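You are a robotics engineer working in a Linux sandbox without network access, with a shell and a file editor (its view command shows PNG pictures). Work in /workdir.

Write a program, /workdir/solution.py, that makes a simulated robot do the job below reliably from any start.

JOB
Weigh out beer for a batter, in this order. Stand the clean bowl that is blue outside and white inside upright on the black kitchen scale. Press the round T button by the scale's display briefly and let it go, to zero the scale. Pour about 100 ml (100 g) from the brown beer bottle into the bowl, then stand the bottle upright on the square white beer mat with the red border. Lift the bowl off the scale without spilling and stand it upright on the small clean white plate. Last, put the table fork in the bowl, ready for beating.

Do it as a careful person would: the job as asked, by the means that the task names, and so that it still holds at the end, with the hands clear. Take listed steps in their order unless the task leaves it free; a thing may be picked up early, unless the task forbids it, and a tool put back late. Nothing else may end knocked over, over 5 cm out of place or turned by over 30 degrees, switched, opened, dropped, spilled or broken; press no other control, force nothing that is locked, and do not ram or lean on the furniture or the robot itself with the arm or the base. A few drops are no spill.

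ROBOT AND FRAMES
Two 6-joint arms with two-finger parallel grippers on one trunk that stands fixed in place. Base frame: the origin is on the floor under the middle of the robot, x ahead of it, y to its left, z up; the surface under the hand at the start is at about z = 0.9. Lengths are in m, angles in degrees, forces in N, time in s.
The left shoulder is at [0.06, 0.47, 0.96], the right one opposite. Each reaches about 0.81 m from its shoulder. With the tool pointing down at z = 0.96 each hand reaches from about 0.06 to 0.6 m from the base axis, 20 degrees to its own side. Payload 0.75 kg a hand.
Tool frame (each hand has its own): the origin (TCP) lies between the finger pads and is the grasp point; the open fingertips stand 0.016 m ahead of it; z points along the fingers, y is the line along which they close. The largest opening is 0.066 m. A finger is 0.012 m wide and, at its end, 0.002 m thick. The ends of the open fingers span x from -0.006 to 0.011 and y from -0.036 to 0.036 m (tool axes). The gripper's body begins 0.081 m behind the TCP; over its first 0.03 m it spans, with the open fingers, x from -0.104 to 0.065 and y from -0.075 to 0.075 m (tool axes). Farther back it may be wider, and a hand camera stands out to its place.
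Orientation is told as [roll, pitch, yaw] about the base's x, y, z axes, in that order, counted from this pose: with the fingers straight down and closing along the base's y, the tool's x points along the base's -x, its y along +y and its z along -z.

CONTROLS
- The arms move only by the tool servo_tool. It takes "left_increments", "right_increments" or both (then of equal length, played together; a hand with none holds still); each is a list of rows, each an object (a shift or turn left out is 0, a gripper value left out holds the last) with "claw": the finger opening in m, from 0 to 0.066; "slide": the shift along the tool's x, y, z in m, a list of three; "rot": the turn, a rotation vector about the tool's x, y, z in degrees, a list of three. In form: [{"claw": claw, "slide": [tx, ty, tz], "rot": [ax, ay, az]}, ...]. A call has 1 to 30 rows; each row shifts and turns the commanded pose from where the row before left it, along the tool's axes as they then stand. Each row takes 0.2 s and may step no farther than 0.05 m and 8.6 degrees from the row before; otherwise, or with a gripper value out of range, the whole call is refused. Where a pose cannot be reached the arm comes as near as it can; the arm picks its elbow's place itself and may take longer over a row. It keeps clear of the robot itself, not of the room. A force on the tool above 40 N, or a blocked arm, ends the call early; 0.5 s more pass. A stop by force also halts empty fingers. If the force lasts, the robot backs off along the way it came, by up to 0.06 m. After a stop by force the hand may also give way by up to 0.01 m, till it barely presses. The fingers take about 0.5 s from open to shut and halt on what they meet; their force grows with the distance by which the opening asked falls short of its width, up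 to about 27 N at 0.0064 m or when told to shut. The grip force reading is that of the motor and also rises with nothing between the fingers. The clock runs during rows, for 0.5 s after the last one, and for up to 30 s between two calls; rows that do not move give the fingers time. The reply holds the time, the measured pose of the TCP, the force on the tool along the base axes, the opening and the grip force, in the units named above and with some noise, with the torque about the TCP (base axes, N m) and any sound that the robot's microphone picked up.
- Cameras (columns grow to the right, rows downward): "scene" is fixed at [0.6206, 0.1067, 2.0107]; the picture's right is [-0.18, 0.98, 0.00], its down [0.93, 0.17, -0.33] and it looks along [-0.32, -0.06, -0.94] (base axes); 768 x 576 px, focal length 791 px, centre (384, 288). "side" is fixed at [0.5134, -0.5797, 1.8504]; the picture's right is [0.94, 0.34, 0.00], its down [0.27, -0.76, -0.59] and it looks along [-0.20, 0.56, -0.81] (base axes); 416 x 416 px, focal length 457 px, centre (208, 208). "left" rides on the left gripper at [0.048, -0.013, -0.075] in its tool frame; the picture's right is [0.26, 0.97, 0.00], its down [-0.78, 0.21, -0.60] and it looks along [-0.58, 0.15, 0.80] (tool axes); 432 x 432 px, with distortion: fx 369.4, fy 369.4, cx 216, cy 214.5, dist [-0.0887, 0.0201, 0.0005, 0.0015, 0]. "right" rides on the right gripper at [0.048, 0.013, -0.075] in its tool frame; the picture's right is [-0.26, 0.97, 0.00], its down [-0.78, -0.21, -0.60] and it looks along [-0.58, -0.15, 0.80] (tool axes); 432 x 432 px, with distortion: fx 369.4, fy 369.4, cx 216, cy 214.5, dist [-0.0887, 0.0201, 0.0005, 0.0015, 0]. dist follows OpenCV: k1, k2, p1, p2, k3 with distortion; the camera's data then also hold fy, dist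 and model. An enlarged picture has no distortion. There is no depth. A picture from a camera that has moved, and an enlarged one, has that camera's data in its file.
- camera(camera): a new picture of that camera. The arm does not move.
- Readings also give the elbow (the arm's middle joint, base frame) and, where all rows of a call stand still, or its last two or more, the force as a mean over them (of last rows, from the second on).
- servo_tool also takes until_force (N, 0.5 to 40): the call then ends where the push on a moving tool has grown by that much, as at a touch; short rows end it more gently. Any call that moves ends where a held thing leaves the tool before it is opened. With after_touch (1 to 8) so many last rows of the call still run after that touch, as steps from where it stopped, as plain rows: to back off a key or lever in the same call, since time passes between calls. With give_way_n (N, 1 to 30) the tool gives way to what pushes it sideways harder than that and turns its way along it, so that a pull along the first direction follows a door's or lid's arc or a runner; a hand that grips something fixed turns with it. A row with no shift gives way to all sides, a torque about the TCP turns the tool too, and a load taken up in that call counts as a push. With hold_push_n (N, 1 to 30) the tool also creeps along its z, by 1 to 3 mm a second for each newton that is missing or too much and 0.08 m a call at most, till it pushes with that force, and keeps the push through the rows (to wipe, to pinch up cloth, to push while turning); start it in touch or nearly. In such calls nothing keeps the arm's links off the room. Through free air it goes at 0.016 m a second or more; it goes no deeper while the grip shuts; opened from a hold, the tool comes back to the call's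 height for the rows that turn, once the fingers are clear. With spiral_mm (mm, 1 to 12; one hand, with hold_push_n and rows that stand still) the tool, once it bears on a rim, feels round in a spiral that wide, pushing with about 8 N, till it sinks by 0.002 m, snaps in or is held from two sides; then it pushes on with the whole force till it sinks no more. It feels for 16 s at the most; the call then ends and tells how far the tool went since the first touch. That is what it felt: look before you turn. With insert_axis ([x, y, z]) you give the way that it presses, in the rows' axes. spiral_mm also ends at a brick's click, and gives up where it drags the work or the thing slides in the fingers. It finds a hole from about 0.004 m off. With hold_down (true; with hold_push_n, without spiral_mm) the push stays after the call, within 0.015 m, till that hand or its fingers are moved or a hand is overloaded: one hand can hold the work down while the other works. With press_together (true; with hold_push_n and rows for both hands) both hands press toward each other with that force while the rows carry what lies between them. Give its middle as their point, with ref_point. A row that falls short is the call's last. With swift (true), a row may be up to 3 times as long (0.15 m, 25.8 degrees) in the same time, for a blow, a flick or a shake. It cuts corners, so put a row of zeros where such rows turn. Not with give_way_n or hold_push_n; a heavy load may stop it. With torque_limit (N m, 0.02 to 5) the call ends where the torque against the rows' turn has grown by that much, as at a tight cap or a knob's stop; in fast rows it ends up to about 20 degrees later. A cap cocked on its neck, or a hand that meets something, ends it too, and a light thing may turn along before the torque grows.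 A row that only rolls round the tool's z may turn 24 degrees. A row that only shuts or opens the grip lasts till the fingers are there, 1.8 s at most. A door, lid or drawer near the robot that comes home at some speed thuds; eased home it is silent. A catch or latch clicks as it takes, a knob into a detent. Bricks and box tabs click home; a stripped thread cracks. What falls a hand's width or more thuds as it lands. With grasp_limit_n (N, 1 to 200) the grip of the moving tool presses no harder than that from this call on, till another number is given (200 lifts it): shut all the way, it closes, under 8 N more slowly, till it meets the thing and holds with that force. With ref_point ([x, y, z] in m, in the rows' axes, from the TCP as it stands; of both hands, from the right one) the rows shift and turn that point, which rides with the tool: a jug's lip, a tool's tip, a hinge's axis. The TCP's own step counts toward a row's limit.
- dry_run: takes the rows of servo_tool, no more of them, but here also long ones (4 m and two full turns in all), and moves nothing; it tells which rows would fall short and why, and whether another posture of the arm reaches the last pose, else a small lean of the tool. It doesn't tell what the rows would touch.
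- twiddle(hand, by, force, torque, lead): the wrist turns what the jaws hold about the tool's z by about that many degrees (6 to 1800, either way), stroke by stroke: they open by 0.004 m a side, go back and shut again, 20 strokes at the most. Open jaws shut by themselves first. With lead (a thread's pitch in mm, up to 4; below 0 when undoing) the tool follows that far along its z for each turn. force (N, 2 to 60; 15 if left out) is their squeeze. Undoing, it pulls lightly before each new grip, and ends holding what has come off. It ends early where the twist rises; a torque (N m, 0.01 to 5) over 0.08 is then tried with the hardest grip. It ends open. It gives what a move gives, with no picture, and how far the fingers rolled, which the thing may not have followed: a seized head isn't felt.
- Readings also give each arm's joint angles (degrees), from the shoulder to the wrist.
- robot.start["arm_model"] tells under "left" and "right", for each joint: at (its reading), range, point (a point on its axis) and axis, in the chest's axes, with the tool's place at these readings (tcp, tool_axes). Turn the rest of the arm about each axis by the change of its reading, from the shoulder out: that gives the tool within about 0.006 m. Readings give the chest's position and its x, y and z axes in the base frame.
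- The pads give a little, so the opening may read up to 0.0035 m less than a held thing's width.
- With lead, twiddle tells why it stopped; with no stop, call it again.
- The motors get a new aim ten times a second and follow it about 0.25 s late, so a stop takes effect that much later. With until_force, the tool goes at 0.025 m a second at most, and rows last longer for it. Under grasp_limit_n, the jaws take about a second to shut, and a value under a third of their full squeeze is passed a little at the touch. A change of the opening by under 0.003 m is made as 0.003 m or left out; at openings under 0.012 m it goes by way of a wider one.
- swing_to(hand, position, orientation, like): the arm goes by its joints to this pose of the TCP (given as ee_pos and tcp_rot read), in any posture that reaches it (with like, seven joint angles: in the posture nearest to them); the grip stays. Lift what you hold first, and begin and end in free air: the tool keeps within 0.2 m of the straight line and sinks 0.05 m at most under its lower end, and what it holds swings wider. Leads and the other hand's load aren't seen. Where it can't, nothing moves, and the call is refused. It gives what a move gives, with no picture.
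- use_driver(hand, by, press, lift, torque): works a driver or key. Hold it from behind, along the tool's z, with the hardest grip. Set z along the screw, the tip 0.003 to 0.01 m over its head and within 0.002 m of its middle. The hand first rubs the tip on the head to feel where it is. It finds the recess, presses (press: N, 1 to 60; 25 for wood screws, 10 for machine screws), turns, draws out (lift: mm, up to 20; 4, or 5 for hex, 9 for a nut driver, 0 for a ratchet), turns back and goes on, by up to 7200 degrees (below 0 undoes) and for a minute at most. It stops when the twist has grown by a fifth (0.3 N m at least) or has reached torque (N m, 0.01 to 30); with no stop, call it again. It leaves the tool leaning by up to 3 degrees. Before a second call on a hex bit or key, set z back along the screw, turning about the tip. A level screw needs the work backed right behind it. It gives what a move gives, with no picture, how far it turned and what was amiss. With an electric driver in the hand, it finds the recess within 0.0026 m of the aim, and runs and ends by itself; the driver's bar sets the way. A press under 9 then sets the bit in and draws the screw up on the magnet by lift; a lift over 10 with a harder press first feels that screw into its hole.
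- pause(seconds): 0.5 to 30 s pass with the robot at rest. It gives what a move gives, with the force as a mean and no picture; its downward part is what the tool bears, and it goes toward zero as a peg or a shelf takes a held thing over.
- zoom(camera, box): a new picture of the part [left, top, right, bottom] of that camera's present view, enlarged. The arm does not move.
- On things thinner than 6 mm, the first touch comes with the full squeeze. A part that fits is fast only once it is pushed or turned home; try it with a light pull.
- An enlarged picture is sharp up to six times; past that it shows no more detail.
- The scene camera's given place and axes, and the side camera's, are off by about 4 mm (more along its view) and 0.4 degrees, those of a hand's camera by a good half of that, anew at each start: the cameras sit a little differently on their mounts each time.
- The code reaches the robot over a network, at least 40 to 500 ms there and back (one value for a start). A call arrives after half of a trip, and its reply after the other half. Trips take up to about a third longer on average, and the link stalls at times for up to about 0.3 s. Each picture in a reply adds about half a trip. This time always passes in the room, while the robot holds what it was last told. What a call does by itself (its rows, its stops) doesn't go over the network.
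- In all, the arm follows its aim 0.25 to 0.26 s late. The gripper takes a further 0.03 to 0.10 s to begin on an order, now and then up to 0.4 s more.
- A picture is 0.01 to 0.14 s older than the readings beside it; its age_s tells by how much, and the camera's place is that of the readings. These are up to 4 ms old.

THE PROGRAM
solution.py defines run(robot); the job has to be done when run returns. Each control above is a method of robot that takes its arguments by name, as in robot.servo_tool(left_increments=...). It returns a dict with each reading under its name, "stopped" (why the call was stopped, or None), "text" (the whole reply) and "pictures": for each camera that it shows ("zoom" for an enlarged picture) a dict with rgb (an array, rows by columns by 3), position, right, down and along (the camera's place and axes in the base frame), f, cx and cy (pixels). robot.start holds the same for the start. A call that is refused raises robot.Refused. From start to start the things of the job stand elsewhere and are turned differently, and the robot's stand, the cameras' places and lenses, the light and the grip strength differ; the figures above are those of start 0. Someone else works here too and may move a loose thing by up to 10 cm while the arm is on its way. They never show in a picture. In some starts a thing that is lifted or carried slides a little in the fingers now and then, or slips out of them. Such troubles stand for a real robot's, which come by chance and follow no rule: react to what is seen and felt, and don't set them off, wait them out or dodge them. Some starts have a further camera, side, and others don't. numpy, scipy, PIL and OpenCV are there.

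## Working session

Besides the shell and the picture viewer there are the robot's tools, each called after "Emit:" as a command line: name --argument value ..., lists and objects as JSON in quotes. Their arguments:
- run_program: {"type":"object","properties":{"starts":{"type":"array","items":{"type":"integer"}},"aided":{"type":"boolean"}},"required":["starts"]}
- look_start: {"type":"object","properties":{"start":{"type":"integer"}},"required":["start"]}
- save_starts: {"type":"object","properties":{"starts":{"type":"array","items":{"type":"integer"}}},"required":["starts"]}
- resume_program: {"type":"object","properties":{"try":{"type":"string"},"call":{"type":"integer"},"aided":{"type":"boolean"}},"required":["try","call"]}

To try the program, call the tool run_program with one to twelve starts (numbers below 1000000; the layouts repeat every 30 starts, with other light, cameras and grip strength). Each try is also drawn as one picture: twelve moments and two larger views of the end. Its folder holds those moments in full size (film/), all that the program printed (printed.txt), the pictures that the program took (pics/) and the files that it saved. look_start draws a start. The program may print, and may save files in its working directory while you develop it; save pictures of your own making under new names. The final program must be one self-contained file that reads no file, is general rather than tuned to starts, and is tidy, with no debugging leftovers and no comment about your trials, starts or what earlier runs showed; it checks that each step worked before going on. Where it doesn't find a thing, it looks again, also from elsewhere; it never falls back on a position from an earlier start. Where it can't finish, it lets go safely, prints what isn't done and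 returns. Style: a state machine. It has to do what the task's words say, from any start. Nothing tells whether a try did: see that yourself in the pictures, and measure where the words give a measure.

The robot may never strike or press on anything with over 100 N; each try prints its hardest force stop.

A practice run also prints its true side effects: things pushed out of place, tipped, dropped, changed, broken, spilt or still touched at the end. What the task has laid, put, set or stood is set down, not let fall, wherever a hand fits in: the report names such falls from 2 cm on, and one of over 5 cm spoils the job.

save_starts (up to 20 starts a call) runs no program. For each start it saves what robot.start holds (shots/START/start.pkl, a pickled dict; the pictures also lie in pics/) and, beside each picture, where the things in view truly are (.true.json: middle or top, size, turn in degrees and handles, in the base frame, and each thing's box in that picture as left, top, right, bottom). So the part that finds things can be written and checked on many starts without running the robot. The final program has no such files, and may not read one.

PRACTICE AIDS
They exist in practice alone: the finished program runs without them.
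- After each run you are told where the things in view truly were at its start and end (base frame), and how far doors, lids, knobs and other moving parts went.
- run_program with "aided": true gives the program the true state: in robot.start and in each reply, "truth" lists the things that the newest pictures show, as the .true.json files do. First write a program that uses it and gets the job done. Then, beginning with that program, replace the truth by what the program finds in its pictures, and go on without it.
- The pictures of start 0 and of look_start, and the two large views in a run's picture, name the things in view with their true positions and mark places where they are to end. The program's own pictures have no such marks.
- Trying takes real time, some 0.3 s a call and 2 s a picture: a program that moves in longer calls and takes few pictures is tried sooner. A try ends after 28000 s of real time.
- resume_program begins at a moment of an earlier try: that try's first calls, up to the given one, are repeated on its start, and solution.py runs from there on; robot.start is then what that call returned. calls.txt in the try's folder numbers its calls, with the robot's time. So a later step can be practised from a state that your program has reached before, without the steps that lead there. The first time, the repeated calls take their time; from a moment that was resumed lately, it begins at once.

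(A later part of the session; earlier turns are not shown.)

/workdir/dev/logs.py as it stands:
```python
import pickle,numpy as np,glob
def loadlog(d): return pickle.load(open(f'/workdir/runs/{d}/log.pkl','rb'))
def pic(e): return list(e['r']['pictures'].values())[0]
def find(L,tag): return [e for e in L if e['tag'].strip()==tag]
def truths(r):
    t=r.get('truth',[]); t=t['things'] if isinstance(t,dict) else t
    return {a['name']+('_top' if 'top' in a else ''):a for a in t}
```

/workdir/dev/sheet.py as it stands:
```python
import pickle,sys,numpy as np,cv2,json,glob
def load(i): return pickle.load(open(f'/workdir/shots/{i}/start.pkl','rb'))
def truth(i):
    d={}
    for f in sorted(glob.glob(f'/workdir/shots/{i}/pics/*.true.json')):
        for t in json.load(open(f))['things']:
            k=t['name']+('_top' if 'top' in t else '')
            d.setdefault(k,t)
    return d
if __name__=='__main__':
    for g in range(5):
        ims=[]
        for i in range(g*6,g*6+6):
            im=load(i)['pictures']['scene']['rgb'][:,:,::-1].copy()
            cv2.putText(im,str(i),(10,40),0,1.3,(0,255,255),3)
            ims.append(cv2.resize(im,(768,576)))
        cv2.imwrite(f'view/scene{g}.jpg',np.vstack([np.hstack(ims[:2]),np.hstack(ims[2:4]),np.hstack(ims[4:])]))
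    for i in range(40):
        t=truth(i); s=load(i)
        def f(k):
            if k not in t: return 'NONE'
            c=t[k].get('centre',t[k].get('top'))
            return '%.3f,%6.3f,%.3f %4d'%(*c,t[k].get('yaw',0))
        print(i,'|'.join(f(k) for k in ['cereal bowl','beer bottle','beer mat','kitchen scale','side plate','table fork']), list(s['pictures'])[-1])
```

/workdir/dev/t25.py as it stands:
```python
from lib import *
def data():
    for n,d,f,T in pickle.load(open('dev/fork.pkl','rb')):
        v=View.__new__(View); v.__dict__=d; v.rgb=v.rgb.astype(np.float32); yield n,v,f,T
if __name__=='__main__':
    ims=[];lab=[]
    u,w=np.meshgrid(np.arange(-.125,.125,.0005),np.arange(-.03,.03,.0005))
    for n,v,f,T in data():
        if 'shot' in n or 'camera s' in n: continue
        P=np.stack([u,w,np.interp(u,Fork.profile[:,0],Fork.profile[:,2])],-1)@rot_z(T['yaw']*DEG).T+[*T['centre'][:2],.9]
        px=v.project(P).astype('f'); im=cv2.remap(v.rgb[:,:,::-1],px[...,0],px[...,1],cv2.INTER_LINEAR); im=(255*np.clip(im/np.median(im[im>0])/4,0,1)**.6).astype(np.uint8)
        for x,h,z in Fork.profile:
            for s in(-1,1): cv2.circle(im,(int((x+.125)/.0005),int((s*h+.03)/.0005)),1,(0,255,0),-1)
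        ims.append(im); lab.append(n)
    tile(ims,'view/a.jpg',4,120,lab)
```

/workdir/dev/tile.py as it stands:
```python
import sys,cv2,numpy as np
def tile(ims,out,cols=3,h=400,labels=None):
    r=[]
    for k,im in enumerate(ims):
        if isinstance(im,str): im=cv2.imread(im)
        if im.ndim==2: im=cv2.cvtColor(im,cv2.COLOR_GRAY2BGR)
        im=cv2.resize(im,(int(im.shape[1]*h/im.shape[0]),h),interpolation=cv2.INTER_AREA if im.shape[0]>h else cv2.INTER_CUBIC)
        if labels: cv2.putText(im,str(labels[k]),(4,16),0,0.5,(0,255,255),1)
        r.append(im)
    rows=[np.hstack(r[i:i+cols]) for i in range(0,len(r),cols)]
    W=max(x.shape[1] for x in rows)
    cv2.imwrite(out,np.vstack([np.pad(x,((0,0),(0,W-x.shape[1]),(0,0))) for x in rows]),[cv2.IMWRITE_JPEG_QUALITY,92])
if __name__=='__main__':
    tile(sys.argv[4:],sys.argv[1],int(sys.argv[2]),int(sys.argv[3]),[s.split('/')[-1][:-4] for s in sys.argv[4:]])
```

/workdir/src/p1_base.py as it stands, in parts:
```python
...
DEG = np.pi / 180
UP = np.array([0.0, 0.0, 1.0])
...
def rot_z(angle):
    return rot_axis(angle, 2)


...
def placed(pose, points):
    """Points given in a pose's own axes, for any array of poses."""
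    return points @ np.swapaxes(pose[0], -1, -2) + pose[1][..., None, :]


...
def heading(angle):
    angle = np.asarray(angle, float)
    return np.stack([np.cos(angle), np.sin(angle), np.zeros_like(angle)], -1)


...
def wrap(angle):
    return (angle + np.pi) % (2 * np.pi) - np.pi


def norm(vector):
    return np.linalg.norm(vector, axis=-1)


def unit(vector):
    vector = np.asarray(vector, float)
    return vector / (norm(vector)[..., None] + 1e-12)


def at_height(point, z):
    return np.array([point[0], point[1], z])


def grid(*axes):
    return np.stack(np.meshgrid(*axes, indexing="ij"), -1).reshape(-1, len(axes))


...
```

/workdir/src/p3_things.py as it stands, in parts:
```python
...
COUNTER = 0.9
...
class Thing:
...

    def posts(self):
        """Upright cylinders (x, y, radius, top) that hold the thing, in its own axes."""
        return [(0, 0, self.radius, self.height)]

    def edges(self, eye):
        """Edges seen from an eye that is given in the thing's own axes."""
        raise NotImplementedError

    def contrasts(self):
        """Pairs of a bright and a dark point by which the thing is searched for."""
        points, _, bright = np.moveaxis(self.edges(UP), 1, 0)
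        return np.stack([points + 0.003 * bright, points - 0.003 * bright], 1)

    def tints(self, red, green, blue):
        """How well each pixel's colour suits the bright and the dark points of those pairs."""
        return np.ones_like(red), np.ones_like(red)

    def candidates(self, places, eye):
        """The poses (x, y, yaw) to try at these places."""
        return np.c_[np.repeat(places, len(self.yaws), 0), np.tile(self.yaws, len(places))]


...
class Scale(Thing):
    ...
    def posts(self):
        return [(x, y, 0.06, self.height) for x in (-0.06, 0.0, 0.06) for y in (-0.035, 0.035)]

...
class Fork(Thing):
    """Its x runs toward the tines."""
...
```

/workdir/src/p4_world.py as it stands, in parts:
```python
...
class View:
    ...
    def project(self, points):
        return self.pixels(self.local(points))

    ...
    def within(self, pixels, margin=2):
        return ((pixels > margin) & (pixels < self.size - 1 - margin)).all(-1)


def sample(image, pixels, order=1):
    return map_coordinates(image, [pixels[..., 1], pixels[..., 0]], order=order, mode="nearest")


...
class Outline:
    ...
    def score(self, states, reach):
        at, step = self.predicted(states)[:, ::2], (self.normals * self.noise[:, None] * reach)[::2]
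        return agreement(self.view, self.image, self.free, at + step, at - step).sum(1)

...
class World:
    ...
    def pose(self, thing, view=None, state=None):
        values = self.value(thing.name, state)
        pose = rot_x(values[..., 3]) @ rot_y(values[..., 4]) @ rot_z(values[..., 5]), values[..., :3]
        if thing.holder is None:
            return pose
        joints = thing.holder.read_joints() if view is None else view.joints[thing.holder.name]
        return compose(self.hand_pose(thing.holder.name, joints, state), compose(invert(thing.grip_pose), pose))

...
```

View /workdir/view/a.jpg

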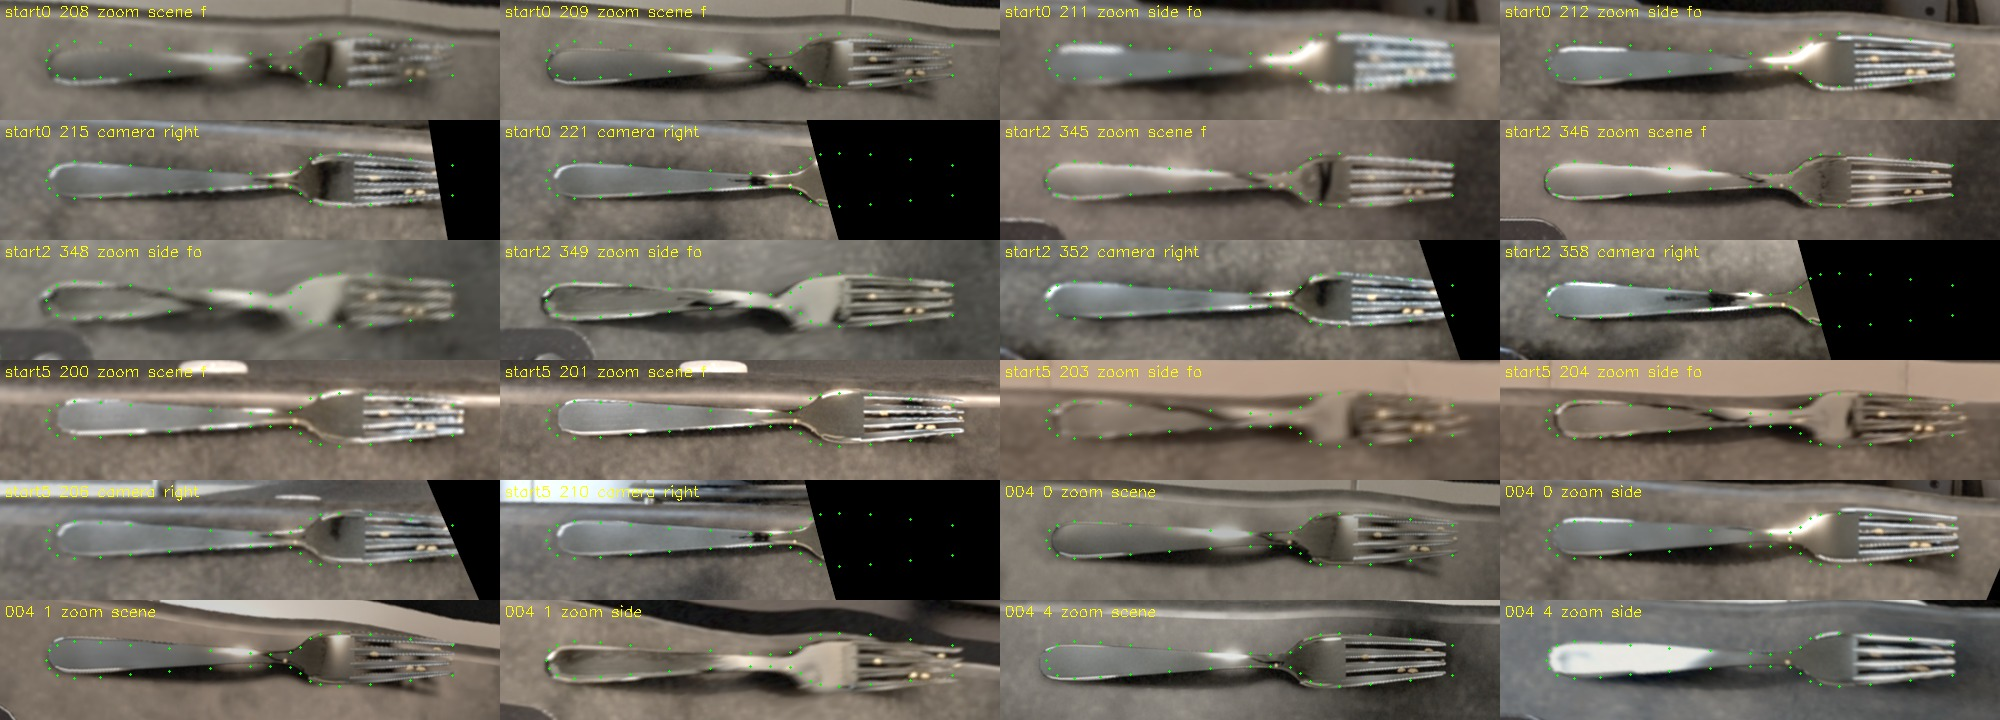

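```bash
cd /workdir; export OMP_NUM_THREADS=1; python3 - <<'E'
s=open('src/p3_things.py').read()
s=s.replace('''    def posts(self):
        return []

    def grasp(self, flip''','''    def posts(self):
        return []

    def marks(self):
        """Points with a direction and a weight: lines run along its outline and tines, and none just beside them."""
        dense = np.linspace(-0.102, 0.101, 400)
        outline = np.stack([dense] + [np.interp(dense, self.profile[:, 0], column) for column in self.profile.T[1:]], 1)
        tangents = unit(np.gradient(outline, axis=0))
        effort = np.cumsum(norm(np.gradient(outline, axis=0) * (1, 3, 0)))
        picked = np.searchsorted(effort, np.linspace(0.004, effort[-1] - 0.002, 30))
        tines, x = outline[310::20], np.array([1.0, 0, 0])
        groups = [(outline[picked], tangents[picked], 1.0),
                  (outline[picked[::2]] + 0.0065 * np.cross(UP, tangents[picked[::2]]), tangents[picked[::2]], -0.8),
                  (tines * (1, 0.2, 1), x, 0.8), (tines * (1, 0.6, 1), x, 0.8),
                  (outline[[30, 50, 70, 275, 285]] * (1, 0.15, 1), x, -0.8),
                  (np.array([(-0.11, 0.002, 0), (-0.11, 0.007, 0), (0.111, 0.002, 0.01), (0.111, 0.007, 0.01)]), x, -1.2)]
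        half = np.vstack([np.c_[points, np.broadcast_to(way, points.shape), np.full(len(points), weight)]
                          for points, way, weight in groups])
        return np.vstack([half, half * (1, -1, 1, 1, -1, 1, 1)])

    def grasp(self, flip''')
open('src/p3_things.py','w').write(s)
open('src/p5b_fork.py','w').write('''# ---------------------------------------------------------------- the fork, which mirrors its surroundings

class Lines:
    """The direction of the lines in a picture, whichever of their sides is the bright one."""

    def __init__(self, view, free, point):
        self.view, self.free = view, free
        self.pixels_per_metre = view.focal[0] / norm(point - view.pose[1])
        grey = np.log(cv2.GaussianBlur(view.rgb.mean(-1), (0, 0), 0.0002 * self.pixels_per_metre) + 12)
        slope = cv2.Sobel(grey, -1, 1, 0) + 1j * cv2.Sobel(grey, -1, 0, 1)
        self.field = -slope ** 2 / (np.abs(slope) ** 2 + (EPS * np.median(np.abs(slope))) ** 2 + 1e-6)

    def smoothed(self, width):
        real, imaginary = (cv2.GaussianBlur(part, (0, 0), width * self.pixels_per_metre)
                           for part in (self.field.real, self.field.imag))
        return (real + 1j * imaginary) * self.free

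    def along(self, field, points, ways):
        """How clearly lines run along these ways at these points, from -1 (across) to 1."""
        at = self.view.project(points)
        step = unit(self.view.project(points + 0.001 * ways) - at) @ (1, -1j)
        column, row = np.moveaxis(np.clip(np.round(at), 0, self.view.size - 1).astype(int), -1, 0)
        return (field[row, column] * step ** 2).real * self.view.within(at)

    def scores(self, field, marks, poses):
        rot, pos = rot_z(poses[:, 2]), np.c_[poses[:, :2], np.full(len(poses), COUNTER)]
        found = self.along(field, placed((rot, pos), marks[:, :3]), marks[:, 3:6] @ np.swapaxes(rot, 1, 2))
        return np.where(marks[:, 6] > 0, found, np.maximum(found, 0)) @ marks[:, 6] / np.maximum(marks[:, 6], 0).sum()

    def guesses(self, low, high):
        """Poses that put the tines on the most clearly striped places within a rectangle."""
        places = grid(*(np.arange(a, b, 0.0035) for a, b in zip(low, high)))
        yaws = np.arange(0, 180, 3) * DEG
        field, tines = self.smoothed(0.006), np.c_[places, np.full(len(places), COUNTER + 0.006)]
        stripes = np.array([self.along(field, tines, heading(yaw)) for yaw in yaws])
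        best = np.argsort(-stripes.max(0))[:len(places) // 4]
        yaw = (yaws[stripes.argmax(0)[best], None] + (np.array([-3, 0, 3, 177, 180, 183]) * DEG)).ravel()
        return np.c_[np.repeat(places[best], 6, 0) - 0.075 * heading(yaw)[:, :2], yaw]

    def best_pose(self, marks, poses):
        """The best pose (x, y, yaw) near any of these, with its score."""
        for width, keep, step in ((0.0016, 60, 0.002), (0.001, 20, 0.001), (0.0007, 4, 0.0005), (0.0007, 1, 0)):
            field = self.smoothed(width)
            scores = np.concatenate([self.scores(field, marks, some) for some in np.array_split(poses, 1 + len(poses) // 3000)])
            best = poses[np.argsort(-scores)[:keep]]
            poses = (best[:, None] + grid(*[[0, -2, -1, 1, 2]] * 3) * (step, step, 10 * step)).reshape(-1, 3)
        return best[0], scores.max()


''')
E
cat > dev/t26.py <<'E'
from t25 import *
import lib
lib.EPS=float(sys.argv[1]); M=Fork().marks(); ok=[];bad=[];t0=time.time()
for n,v,f,T in data():
    if len(sys.argv)>2 and not eval(sys.argv[2]): continue
    c=np.array(T['centre']); P=placed((rot_z(T['yaw']*DEG),at_height(c,.9)),M[:,:3]); px=v.project(P); vis=(v.within(px)&(sample(f,px,0)>0)).mean()
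    ln=Lines(v,f,c); G=ln.guesses(np.array([.18,-.62]),np.array([.55,.1])); p,s=ln.best_pose(M,G)
    d=np.r_[(p[:2]-c[:2])*1000,wrap(p[2]-T['yaw']*DEG)/DEG]
    far=(norm(G[:,:2]-c[:2])>.03)|(abs(wrap(G[:,2]-T['yaw']*DEG))>.3); p2,s2=ln.best_pose(M,G[far])
    good=norm(d[:2])<20 and abs(d[2])<6
    (ok if good else bad).append((s,s2,vis))
    if 'shot' not in n or (not good and vis>.8): print(n,f'vis {vis:.2f} {1000/ln.pixels_per_metre:.2f}mm',d.round(1),f'{s:.2f} other {s2:.2f}',p2.round(2))
ok,bad=np.array(ok),np.array(bad); print(len(ok),len(bad),'ok',np.percentile(ok[:,0],[0,10,50]),'other',np.percentile(ok[:,1],[50,90,100]),'bad',bad[:,0].max() if len(bad) else 0,time.time()-t0)
E
python3 dev/t26.py 2.5
```

```text
start0 207 camera scene vis 1.00 1.53mm [ -28.    56.  -177.9] 0.51 other 0.51 [ 0.23 -0.19  1.56]
start0 208 zoom scene f vis 1.00 0.98mm [-26.   63.5   4.4] 0.43 other 0.43 [ 0.24 -0.18  4.74]
start0 209 zoom scene f vis 1.00 0.50mm [ 1.8  1.6 -1. ] 0.44 other 0.41 [ 0.25 -0.28  1.57]
start0 210 camera side  vis 1.00 2.26mm [-50.  178.5   3. ] 0.54 other 0.54 [ 0.21 -0.06  4.71]
start0 211 zoom side fo vis 1.00 1.41mm [ 0.9 -1.6 -2.3] 0.50 other 0.47 [0.22 0.11 4.84]
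start0 212 zoom side fo vis 1.00 0.70mm [ 1.8  0.1 -0.1] 0.61 other 0.36 [ 0.25 -0.33  1.41]
start0 215 camera right vis 0.91 0.74mm [ 0.5 -4.5  0.1] 0.50 other 0.40 [ 0.23 -0.23  4.81]
start0 221 camera right vis 0.59 0.49mm [-23.   75.5   2.7] 0.23 other 0.23 [ 0.24 -0.17  4.71]
start2 344 camera scene vis 1.00 1.79mm [-77.    5.  178.6] 0.51 other 0.51 [ 0.2  -0.26  1.55]
start2 345 zoom scene f vis 1.00 0.96mm [0.5 2.  0.3] 0.58 other 0.32 [ 0.29 -0.28  1.62]
start2 346 zoom scene f vis 1.00 0.50mm [0.5 1.5 0.3] 0.59 other 0.36 [ 0.29 -0.28  1.61]
start2 347 camera side  vis 1.00 3.50mm [ 252.8 -105.1 -174.3] 0.54 other 0.54 [ 0.53 -0.37  1.67]
start2 348 zoom side fo vis 1.00 1.30mm [ 0.4  2.9 -1. ] 0.51 other 0.36 [0.43 0.02 3.12]
start2 349 zoom side fo vis 1.00 0.67mm [ 0.4  1.9 -0.7] 0.55 other 0.28 [ 0.28 -0.33  1.52]
start2 352 camera right vis 0.91 0.73mm [ 0.1 -1.1 -0.4] 0.53 other 0.37 [ 0.23 -0.25  4.79]
start2 358 camera right vis 0.56 0.47mm [ 25.3 131.1  -5.7] 0.23 other 0.23 [ 0.31 -0.14  4.61]
start5 199 camera scene vis 1.00 1.43mm [-4.  -6.  -0.1] 0.46 other 0.42 [ 0.23 -0.33  1.5 ]
start5 200 zoom scene f vis 1.00 0.95mm [-2.1 -4.6 -0.9] 0.46 other 0.38 [ 0.24 -0.32  1.5 ]
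start5 201 zoom scene f vis 1.00 0.50mm [-2.1 -5.6  0. ] 0.54 other 0.35 [ 0.24 -0.31  1.55]
start5 202 camera side  vis 1.00 3.42mm [-42.  186.5   1.6] 0.59 other 0.59 [ 0.2  -0.05  4.72]
start5 203 zoom side fo vis 1.00 1.27mm [160.  267.5  92.1] 0.37 other 0.37 [0.41 0.03 0.02]
start5 204 zoom side fo vis 1.00 0.67mm [-1.5 -4.   0.4] 0.51 other 0.33 [ 0.24 -0.38  1.59]
start5 206 camera right vis 0.96 0.73mm [-0.5 -3.5  0.1] 0.52 other 0.38 [ 0.22 -0.14  4.63]
start5 210 camera right vis 0.58 0.47mm [-12.2  68.6  -2.1] 0.29 other 0.29 [ 0.23 -0.16  4.66]
004 0 zoom scene vis 1.00 0.43mm [-1.1 -1.1 -0.6] 0.45 other 0.42 [ 0.25 -0.28  1.58]
004 0 zoom side  vis 1.00 0.60mm [-2.6 -1.1  0. ] 0.64 other 0.34 [ 0.25 -0.33  1.41]
004 1 zoom scene vis 1.00 0.42mm [-1.7  1.6  0.7] 0.47 other 0.39 [ 0.24 -0.17  4.72]
004 1 zoom side  vis 1.00 0.58mm [ 1.7 -0.4 -0.3] 0.50 other 0.35 [ 0.24 -0.37  1.43]
004 4 zoom scene vis 1.00 0.43mm [ 0.4  4.9 -0.6] 0.55 other 0.28 [ 0.26 -0.37  1.43]
004 4 zoom side  vis 1.00 0.58mm [-1.1 -1.1  0. ] 0.66 other 0.32 [ 0.24 -0.38  1.61]
shot 0 scene vis 1.00 1.53mm [ -31.    25.5 -177.6] 0.52 other 0.52 [ 0.23 -0.22  1.56]
shot 0 side vis 0.89 2.26mm [-55.5 177.    3.3] 0.52 other 0.52 [ 0.21 -0.07  4.72]
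shot 1 scene vis 1.00 1.64mm [-29.  -52.5   8.7] 0.55 other 0.55 [ 0.23 -0.29  4.74]
shot 1 side vis 1.00 2.23mm [-20.  193.5   8.4] 0.58 other 0.58 [ 0.24 -0.04  4.74]
shot 2 scene vis 1.00 1.79mm [-80.   71.5   0.9] 0.54 other 0.54 [ 0.2  -0.2   4.73]
shot 2 side vis 1.00 3.51mm [-57.5  85.5 177.7] 0.54 other 0.54 [ 0.22 -0.18  1.53]
shot 3 scene vis 1.00 1.53mm [-7.8 92.6 10.1] 0.46 other 0.46 [ 0.29 -0.25  4.84]
shot 4 side vis 1.00 2.75mm [-59.3 -69.1 173.9] 0.51 other 0.51 [ 0.21 -0.37  1.45]
shot 6 side vis 1.00 2.95mm [95.4 81.2 79.3] 0.45 other 0.45 [ 0.48 -0.24  6.1 ]
shot 7 scene vis 1.00 1.65mm [-119.    95.5    0.6] 0.48 other 0.48 [ 0.22 -0.11  4.72]
shot 8 side vis 1.00 3.43mm [274.  -37.  171.9] 0.55 other 0.55 [ 0.54 -0.33  1.55]
shot 9 scene vis 1.00 1.49mm [-35.5  28.   -6. ] 0.47 other 0.47 [ 0.22 -0.14  4.71]
shot 9 side vis 1.00 2.52mm [-31.  292.   -5.4] 0.52 other 0.52 [0.22 0.12 4.72]
shot 10 scene vis 1.00 1.53mm [-66.5  75.5   1.4] 0.46 other 0.46 [ 0.21 -0.14  4.74]
shot 11 scene vis 1.00 1.70mm [-51.   91.5  -1.7] 0.50 other 0.50 [ 0.23 -0.13  4.68]
shot 12 side vis 1.00 2.99mm [258.6 -77.4 -15.6] 0.53 other 0.53 [ 0.53 -0.44  1.54]
shot 13 scene vis 0.98 1.66mm [-47.5 222.5 171.6] 0.53 other 0.53 [ 0.23 -0.11  4.72]
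shot 14 scene vis 1.00 1.98mm [-18.4  32.4  -1.4] 0.56 other 0.56 [ 0.24 -0.36  4.74]
shot 14 side vis 1.00 2.99mm [-17.5 247.   -1.3] 0.57 other 0.57 [ 0.24 -0.15  4.74]
shot 15 side vis 1.00 2.74mm [ -14.4 -135.4   -0.6] 0.56 other 0.56 [ 0.24 -0.39  1.47]
shot 16 scene vis 1.00 1.72mm [ -36.    24.5 -175.1] 0.56 other 0.56 [ 0.23 -0.21  4.73]
shot 16 side vis 0.92 2.21mm [-53. 171.   4.] 0.54 other 0.54 [ 0.21 -0.07  1.57]
shot 17 scene vis 1.00 1.67mm [-173.3   54.9   -5.3] 0.39 other 0.39 [ 0.19 -0.41  1.46]
shot 17 side vis 1.00 3.38mm [ -21.4 -111.9    0.6] 0.49 other 0.49 [ 0.35 -0.58  1.56]
shot 18 scene vis 1.00 1.46mm [-43.5  82.    0.6] 0.52 other 0.52 [ 0.24 -0.14  4.72]
shot 18 side vis 0.98 1.87mm [267.4  42.9   0.4] 0.49 other 0.49 [ 0.55 -0.18  4.72]
shot 19 side vis 0.88 2.82mm [ -70.9  250.1 -173.3] 0.51 other 0.51 [ 0.2  -0.05  1.55]
shot 20 side vis 1.00 2.82mm [177.9  70.1 -79.7] 0.45 other 0.45 [ 0.51 -0.15  3.32]
shot 21 scene vis 0.88 1.90mm [-44.5 284.  173.1] 0.49 other 0.49 [ 0.28 -0.02  1.59]
shot 21 side vis 1.00 2.88mm [ -48.5 -170.   170.6] 0.44 other 0.44 [ 0.28 -0.47  1.55]
shot 22 scene vis 1.00 1.52mm [-44.5  27.5   0.1] 0.46 other 0.46 [ 0.2  -0.21  4.73]
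shot 22 side vis 0.98 2.85mm [ -2.5  45.  179.6] 0.52 other 0.52 [ 0.25 -0.19  1.58]
shot 23 scene vis 1.00 1.54mm [-37.   39.5  -8.8] 0.48 other 0.48 [ 0.23 -0.27  4.77]
shot 24 scene vis 1.00 1.53mm [-12.8  89.1   7.3] 0.45 other 0.45 [ 0.24 -0.09  4.86]
shot 25 scene vis 1.00 1.67mm [-79.   21.   -0.9] 0.43 other 0.43 [ 0.2 -0.2  4.7]
shot 25 side vis 1.00 2.02mm [-53.1 204.4  -3.3] 0.49 other 0.49 [ 0.23 -0.01  4.66]
shot 26 scene vis 1.00 1.60mm [-45.5  46.    0. ] 0.57 other 0.57 [ 0.23 -0.22  4.71]
shot 26 side vis 0.82 3.40mm [ -77.5  171.  -180. ] 0.50 other 0.50 [ 0.2  -0.1   1.57]
shot 27 scene vis 1.00 2.06mm [ -31.4  -30.4 -171.7] 0.52 other 0.52 [ 0.23 -0.29  1.52]
shot 27 side vis 1.00 2.69mm [-24.5 374.   11. ] 0.49 other 0.49 [0.23 0.11 4.71]
shot 28 scene vis 1.00 1.67mm [-53.5 109.   -0.4] 0.48 other 0.48 [ 0.21 -0.09  4.72]
shot 28 side vis 1.00 2.83mm [ 285.  -102.5  177.9] 0.54 other 0.54 [ 0.55 -0.3   1.55]
shot 29 scene vis 1.00 1.68mm [-74.4 -82.4 178.1] 0.49 other 0.49 [ 0.21 -0.35  1.54]
shot 29 side vis 1.00 2.03mm [-65.   87.  179.7] 0.50 other 0.50 [ 0.22 -0.18  1.57]
shot 30 scene vis 1.00 1.65mm [-24.   13.    5.3] 0.50 other 0.51 [ 0.24 -0.22  4.74]
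shot 31 scene vis 1.00 1.66mm [-60.  161.    8.1] 0.49 other 0.49 [ 0.2  -0.07  4.73]
shot 32 scene vis 1.00 1.69mm [ -49.9 -119.4  177.6] 0.53 other 0.53 [ 0.23 -0.39  1.53]
shot 32 side vis 0.83 2.59mm [ -68.5  281.5 -180. ] 0.54 other 0.54 [0.21 0.01 1.57]
shot 33 scene vis 1.00 1.71mm [ -88.9   -8.4 -178.9] 0.45 other 0.45 [ 0.21 -0.35  1.54]
shot 36 scene vis 1.00 1.70mm [-43.9 181.9   4.1] 0.47 other 0.47 [ 0.34 -0.14  4.78]
shot 36 side vis 1.00 2.55mm [ 80.6 256.1  94.7] 0.42 other 0.42 [ 0.46 -0.06  0.08]
shot 37 side vis 0.86 2.11mm [128.9 124.6 -96.4] 0.48 other 0.48 [ 0.46 -0.08  3.03]
shot 38 scene vis 0.88 1.87mm [-62.9 -67.9 173. ] 0.48 other 0.48 [ 0.2  -0.36  1.55]
shot 38 side vis 1.00 2.12mm [-55.5 128.   -5.1] 0.51 other 0.51 [ 0.21 -0.17  4.73]
shot 39 scene vis 1.00 1.63mm [-11.9 110.9  -2.1] 0.47 other 0.47 [ 0.24 -0.06  4.78]
shot 39 side vis 1.00 2.82mm [-50.  337.   -5.1] 0.52 other 0.52 [0.2  0.16 4.73]
28 82 ok [0.4365 0.4595 0.5061] other [0.386  0.4602 0.4965] bad 0.5916909340310665 218.17291808128357
```

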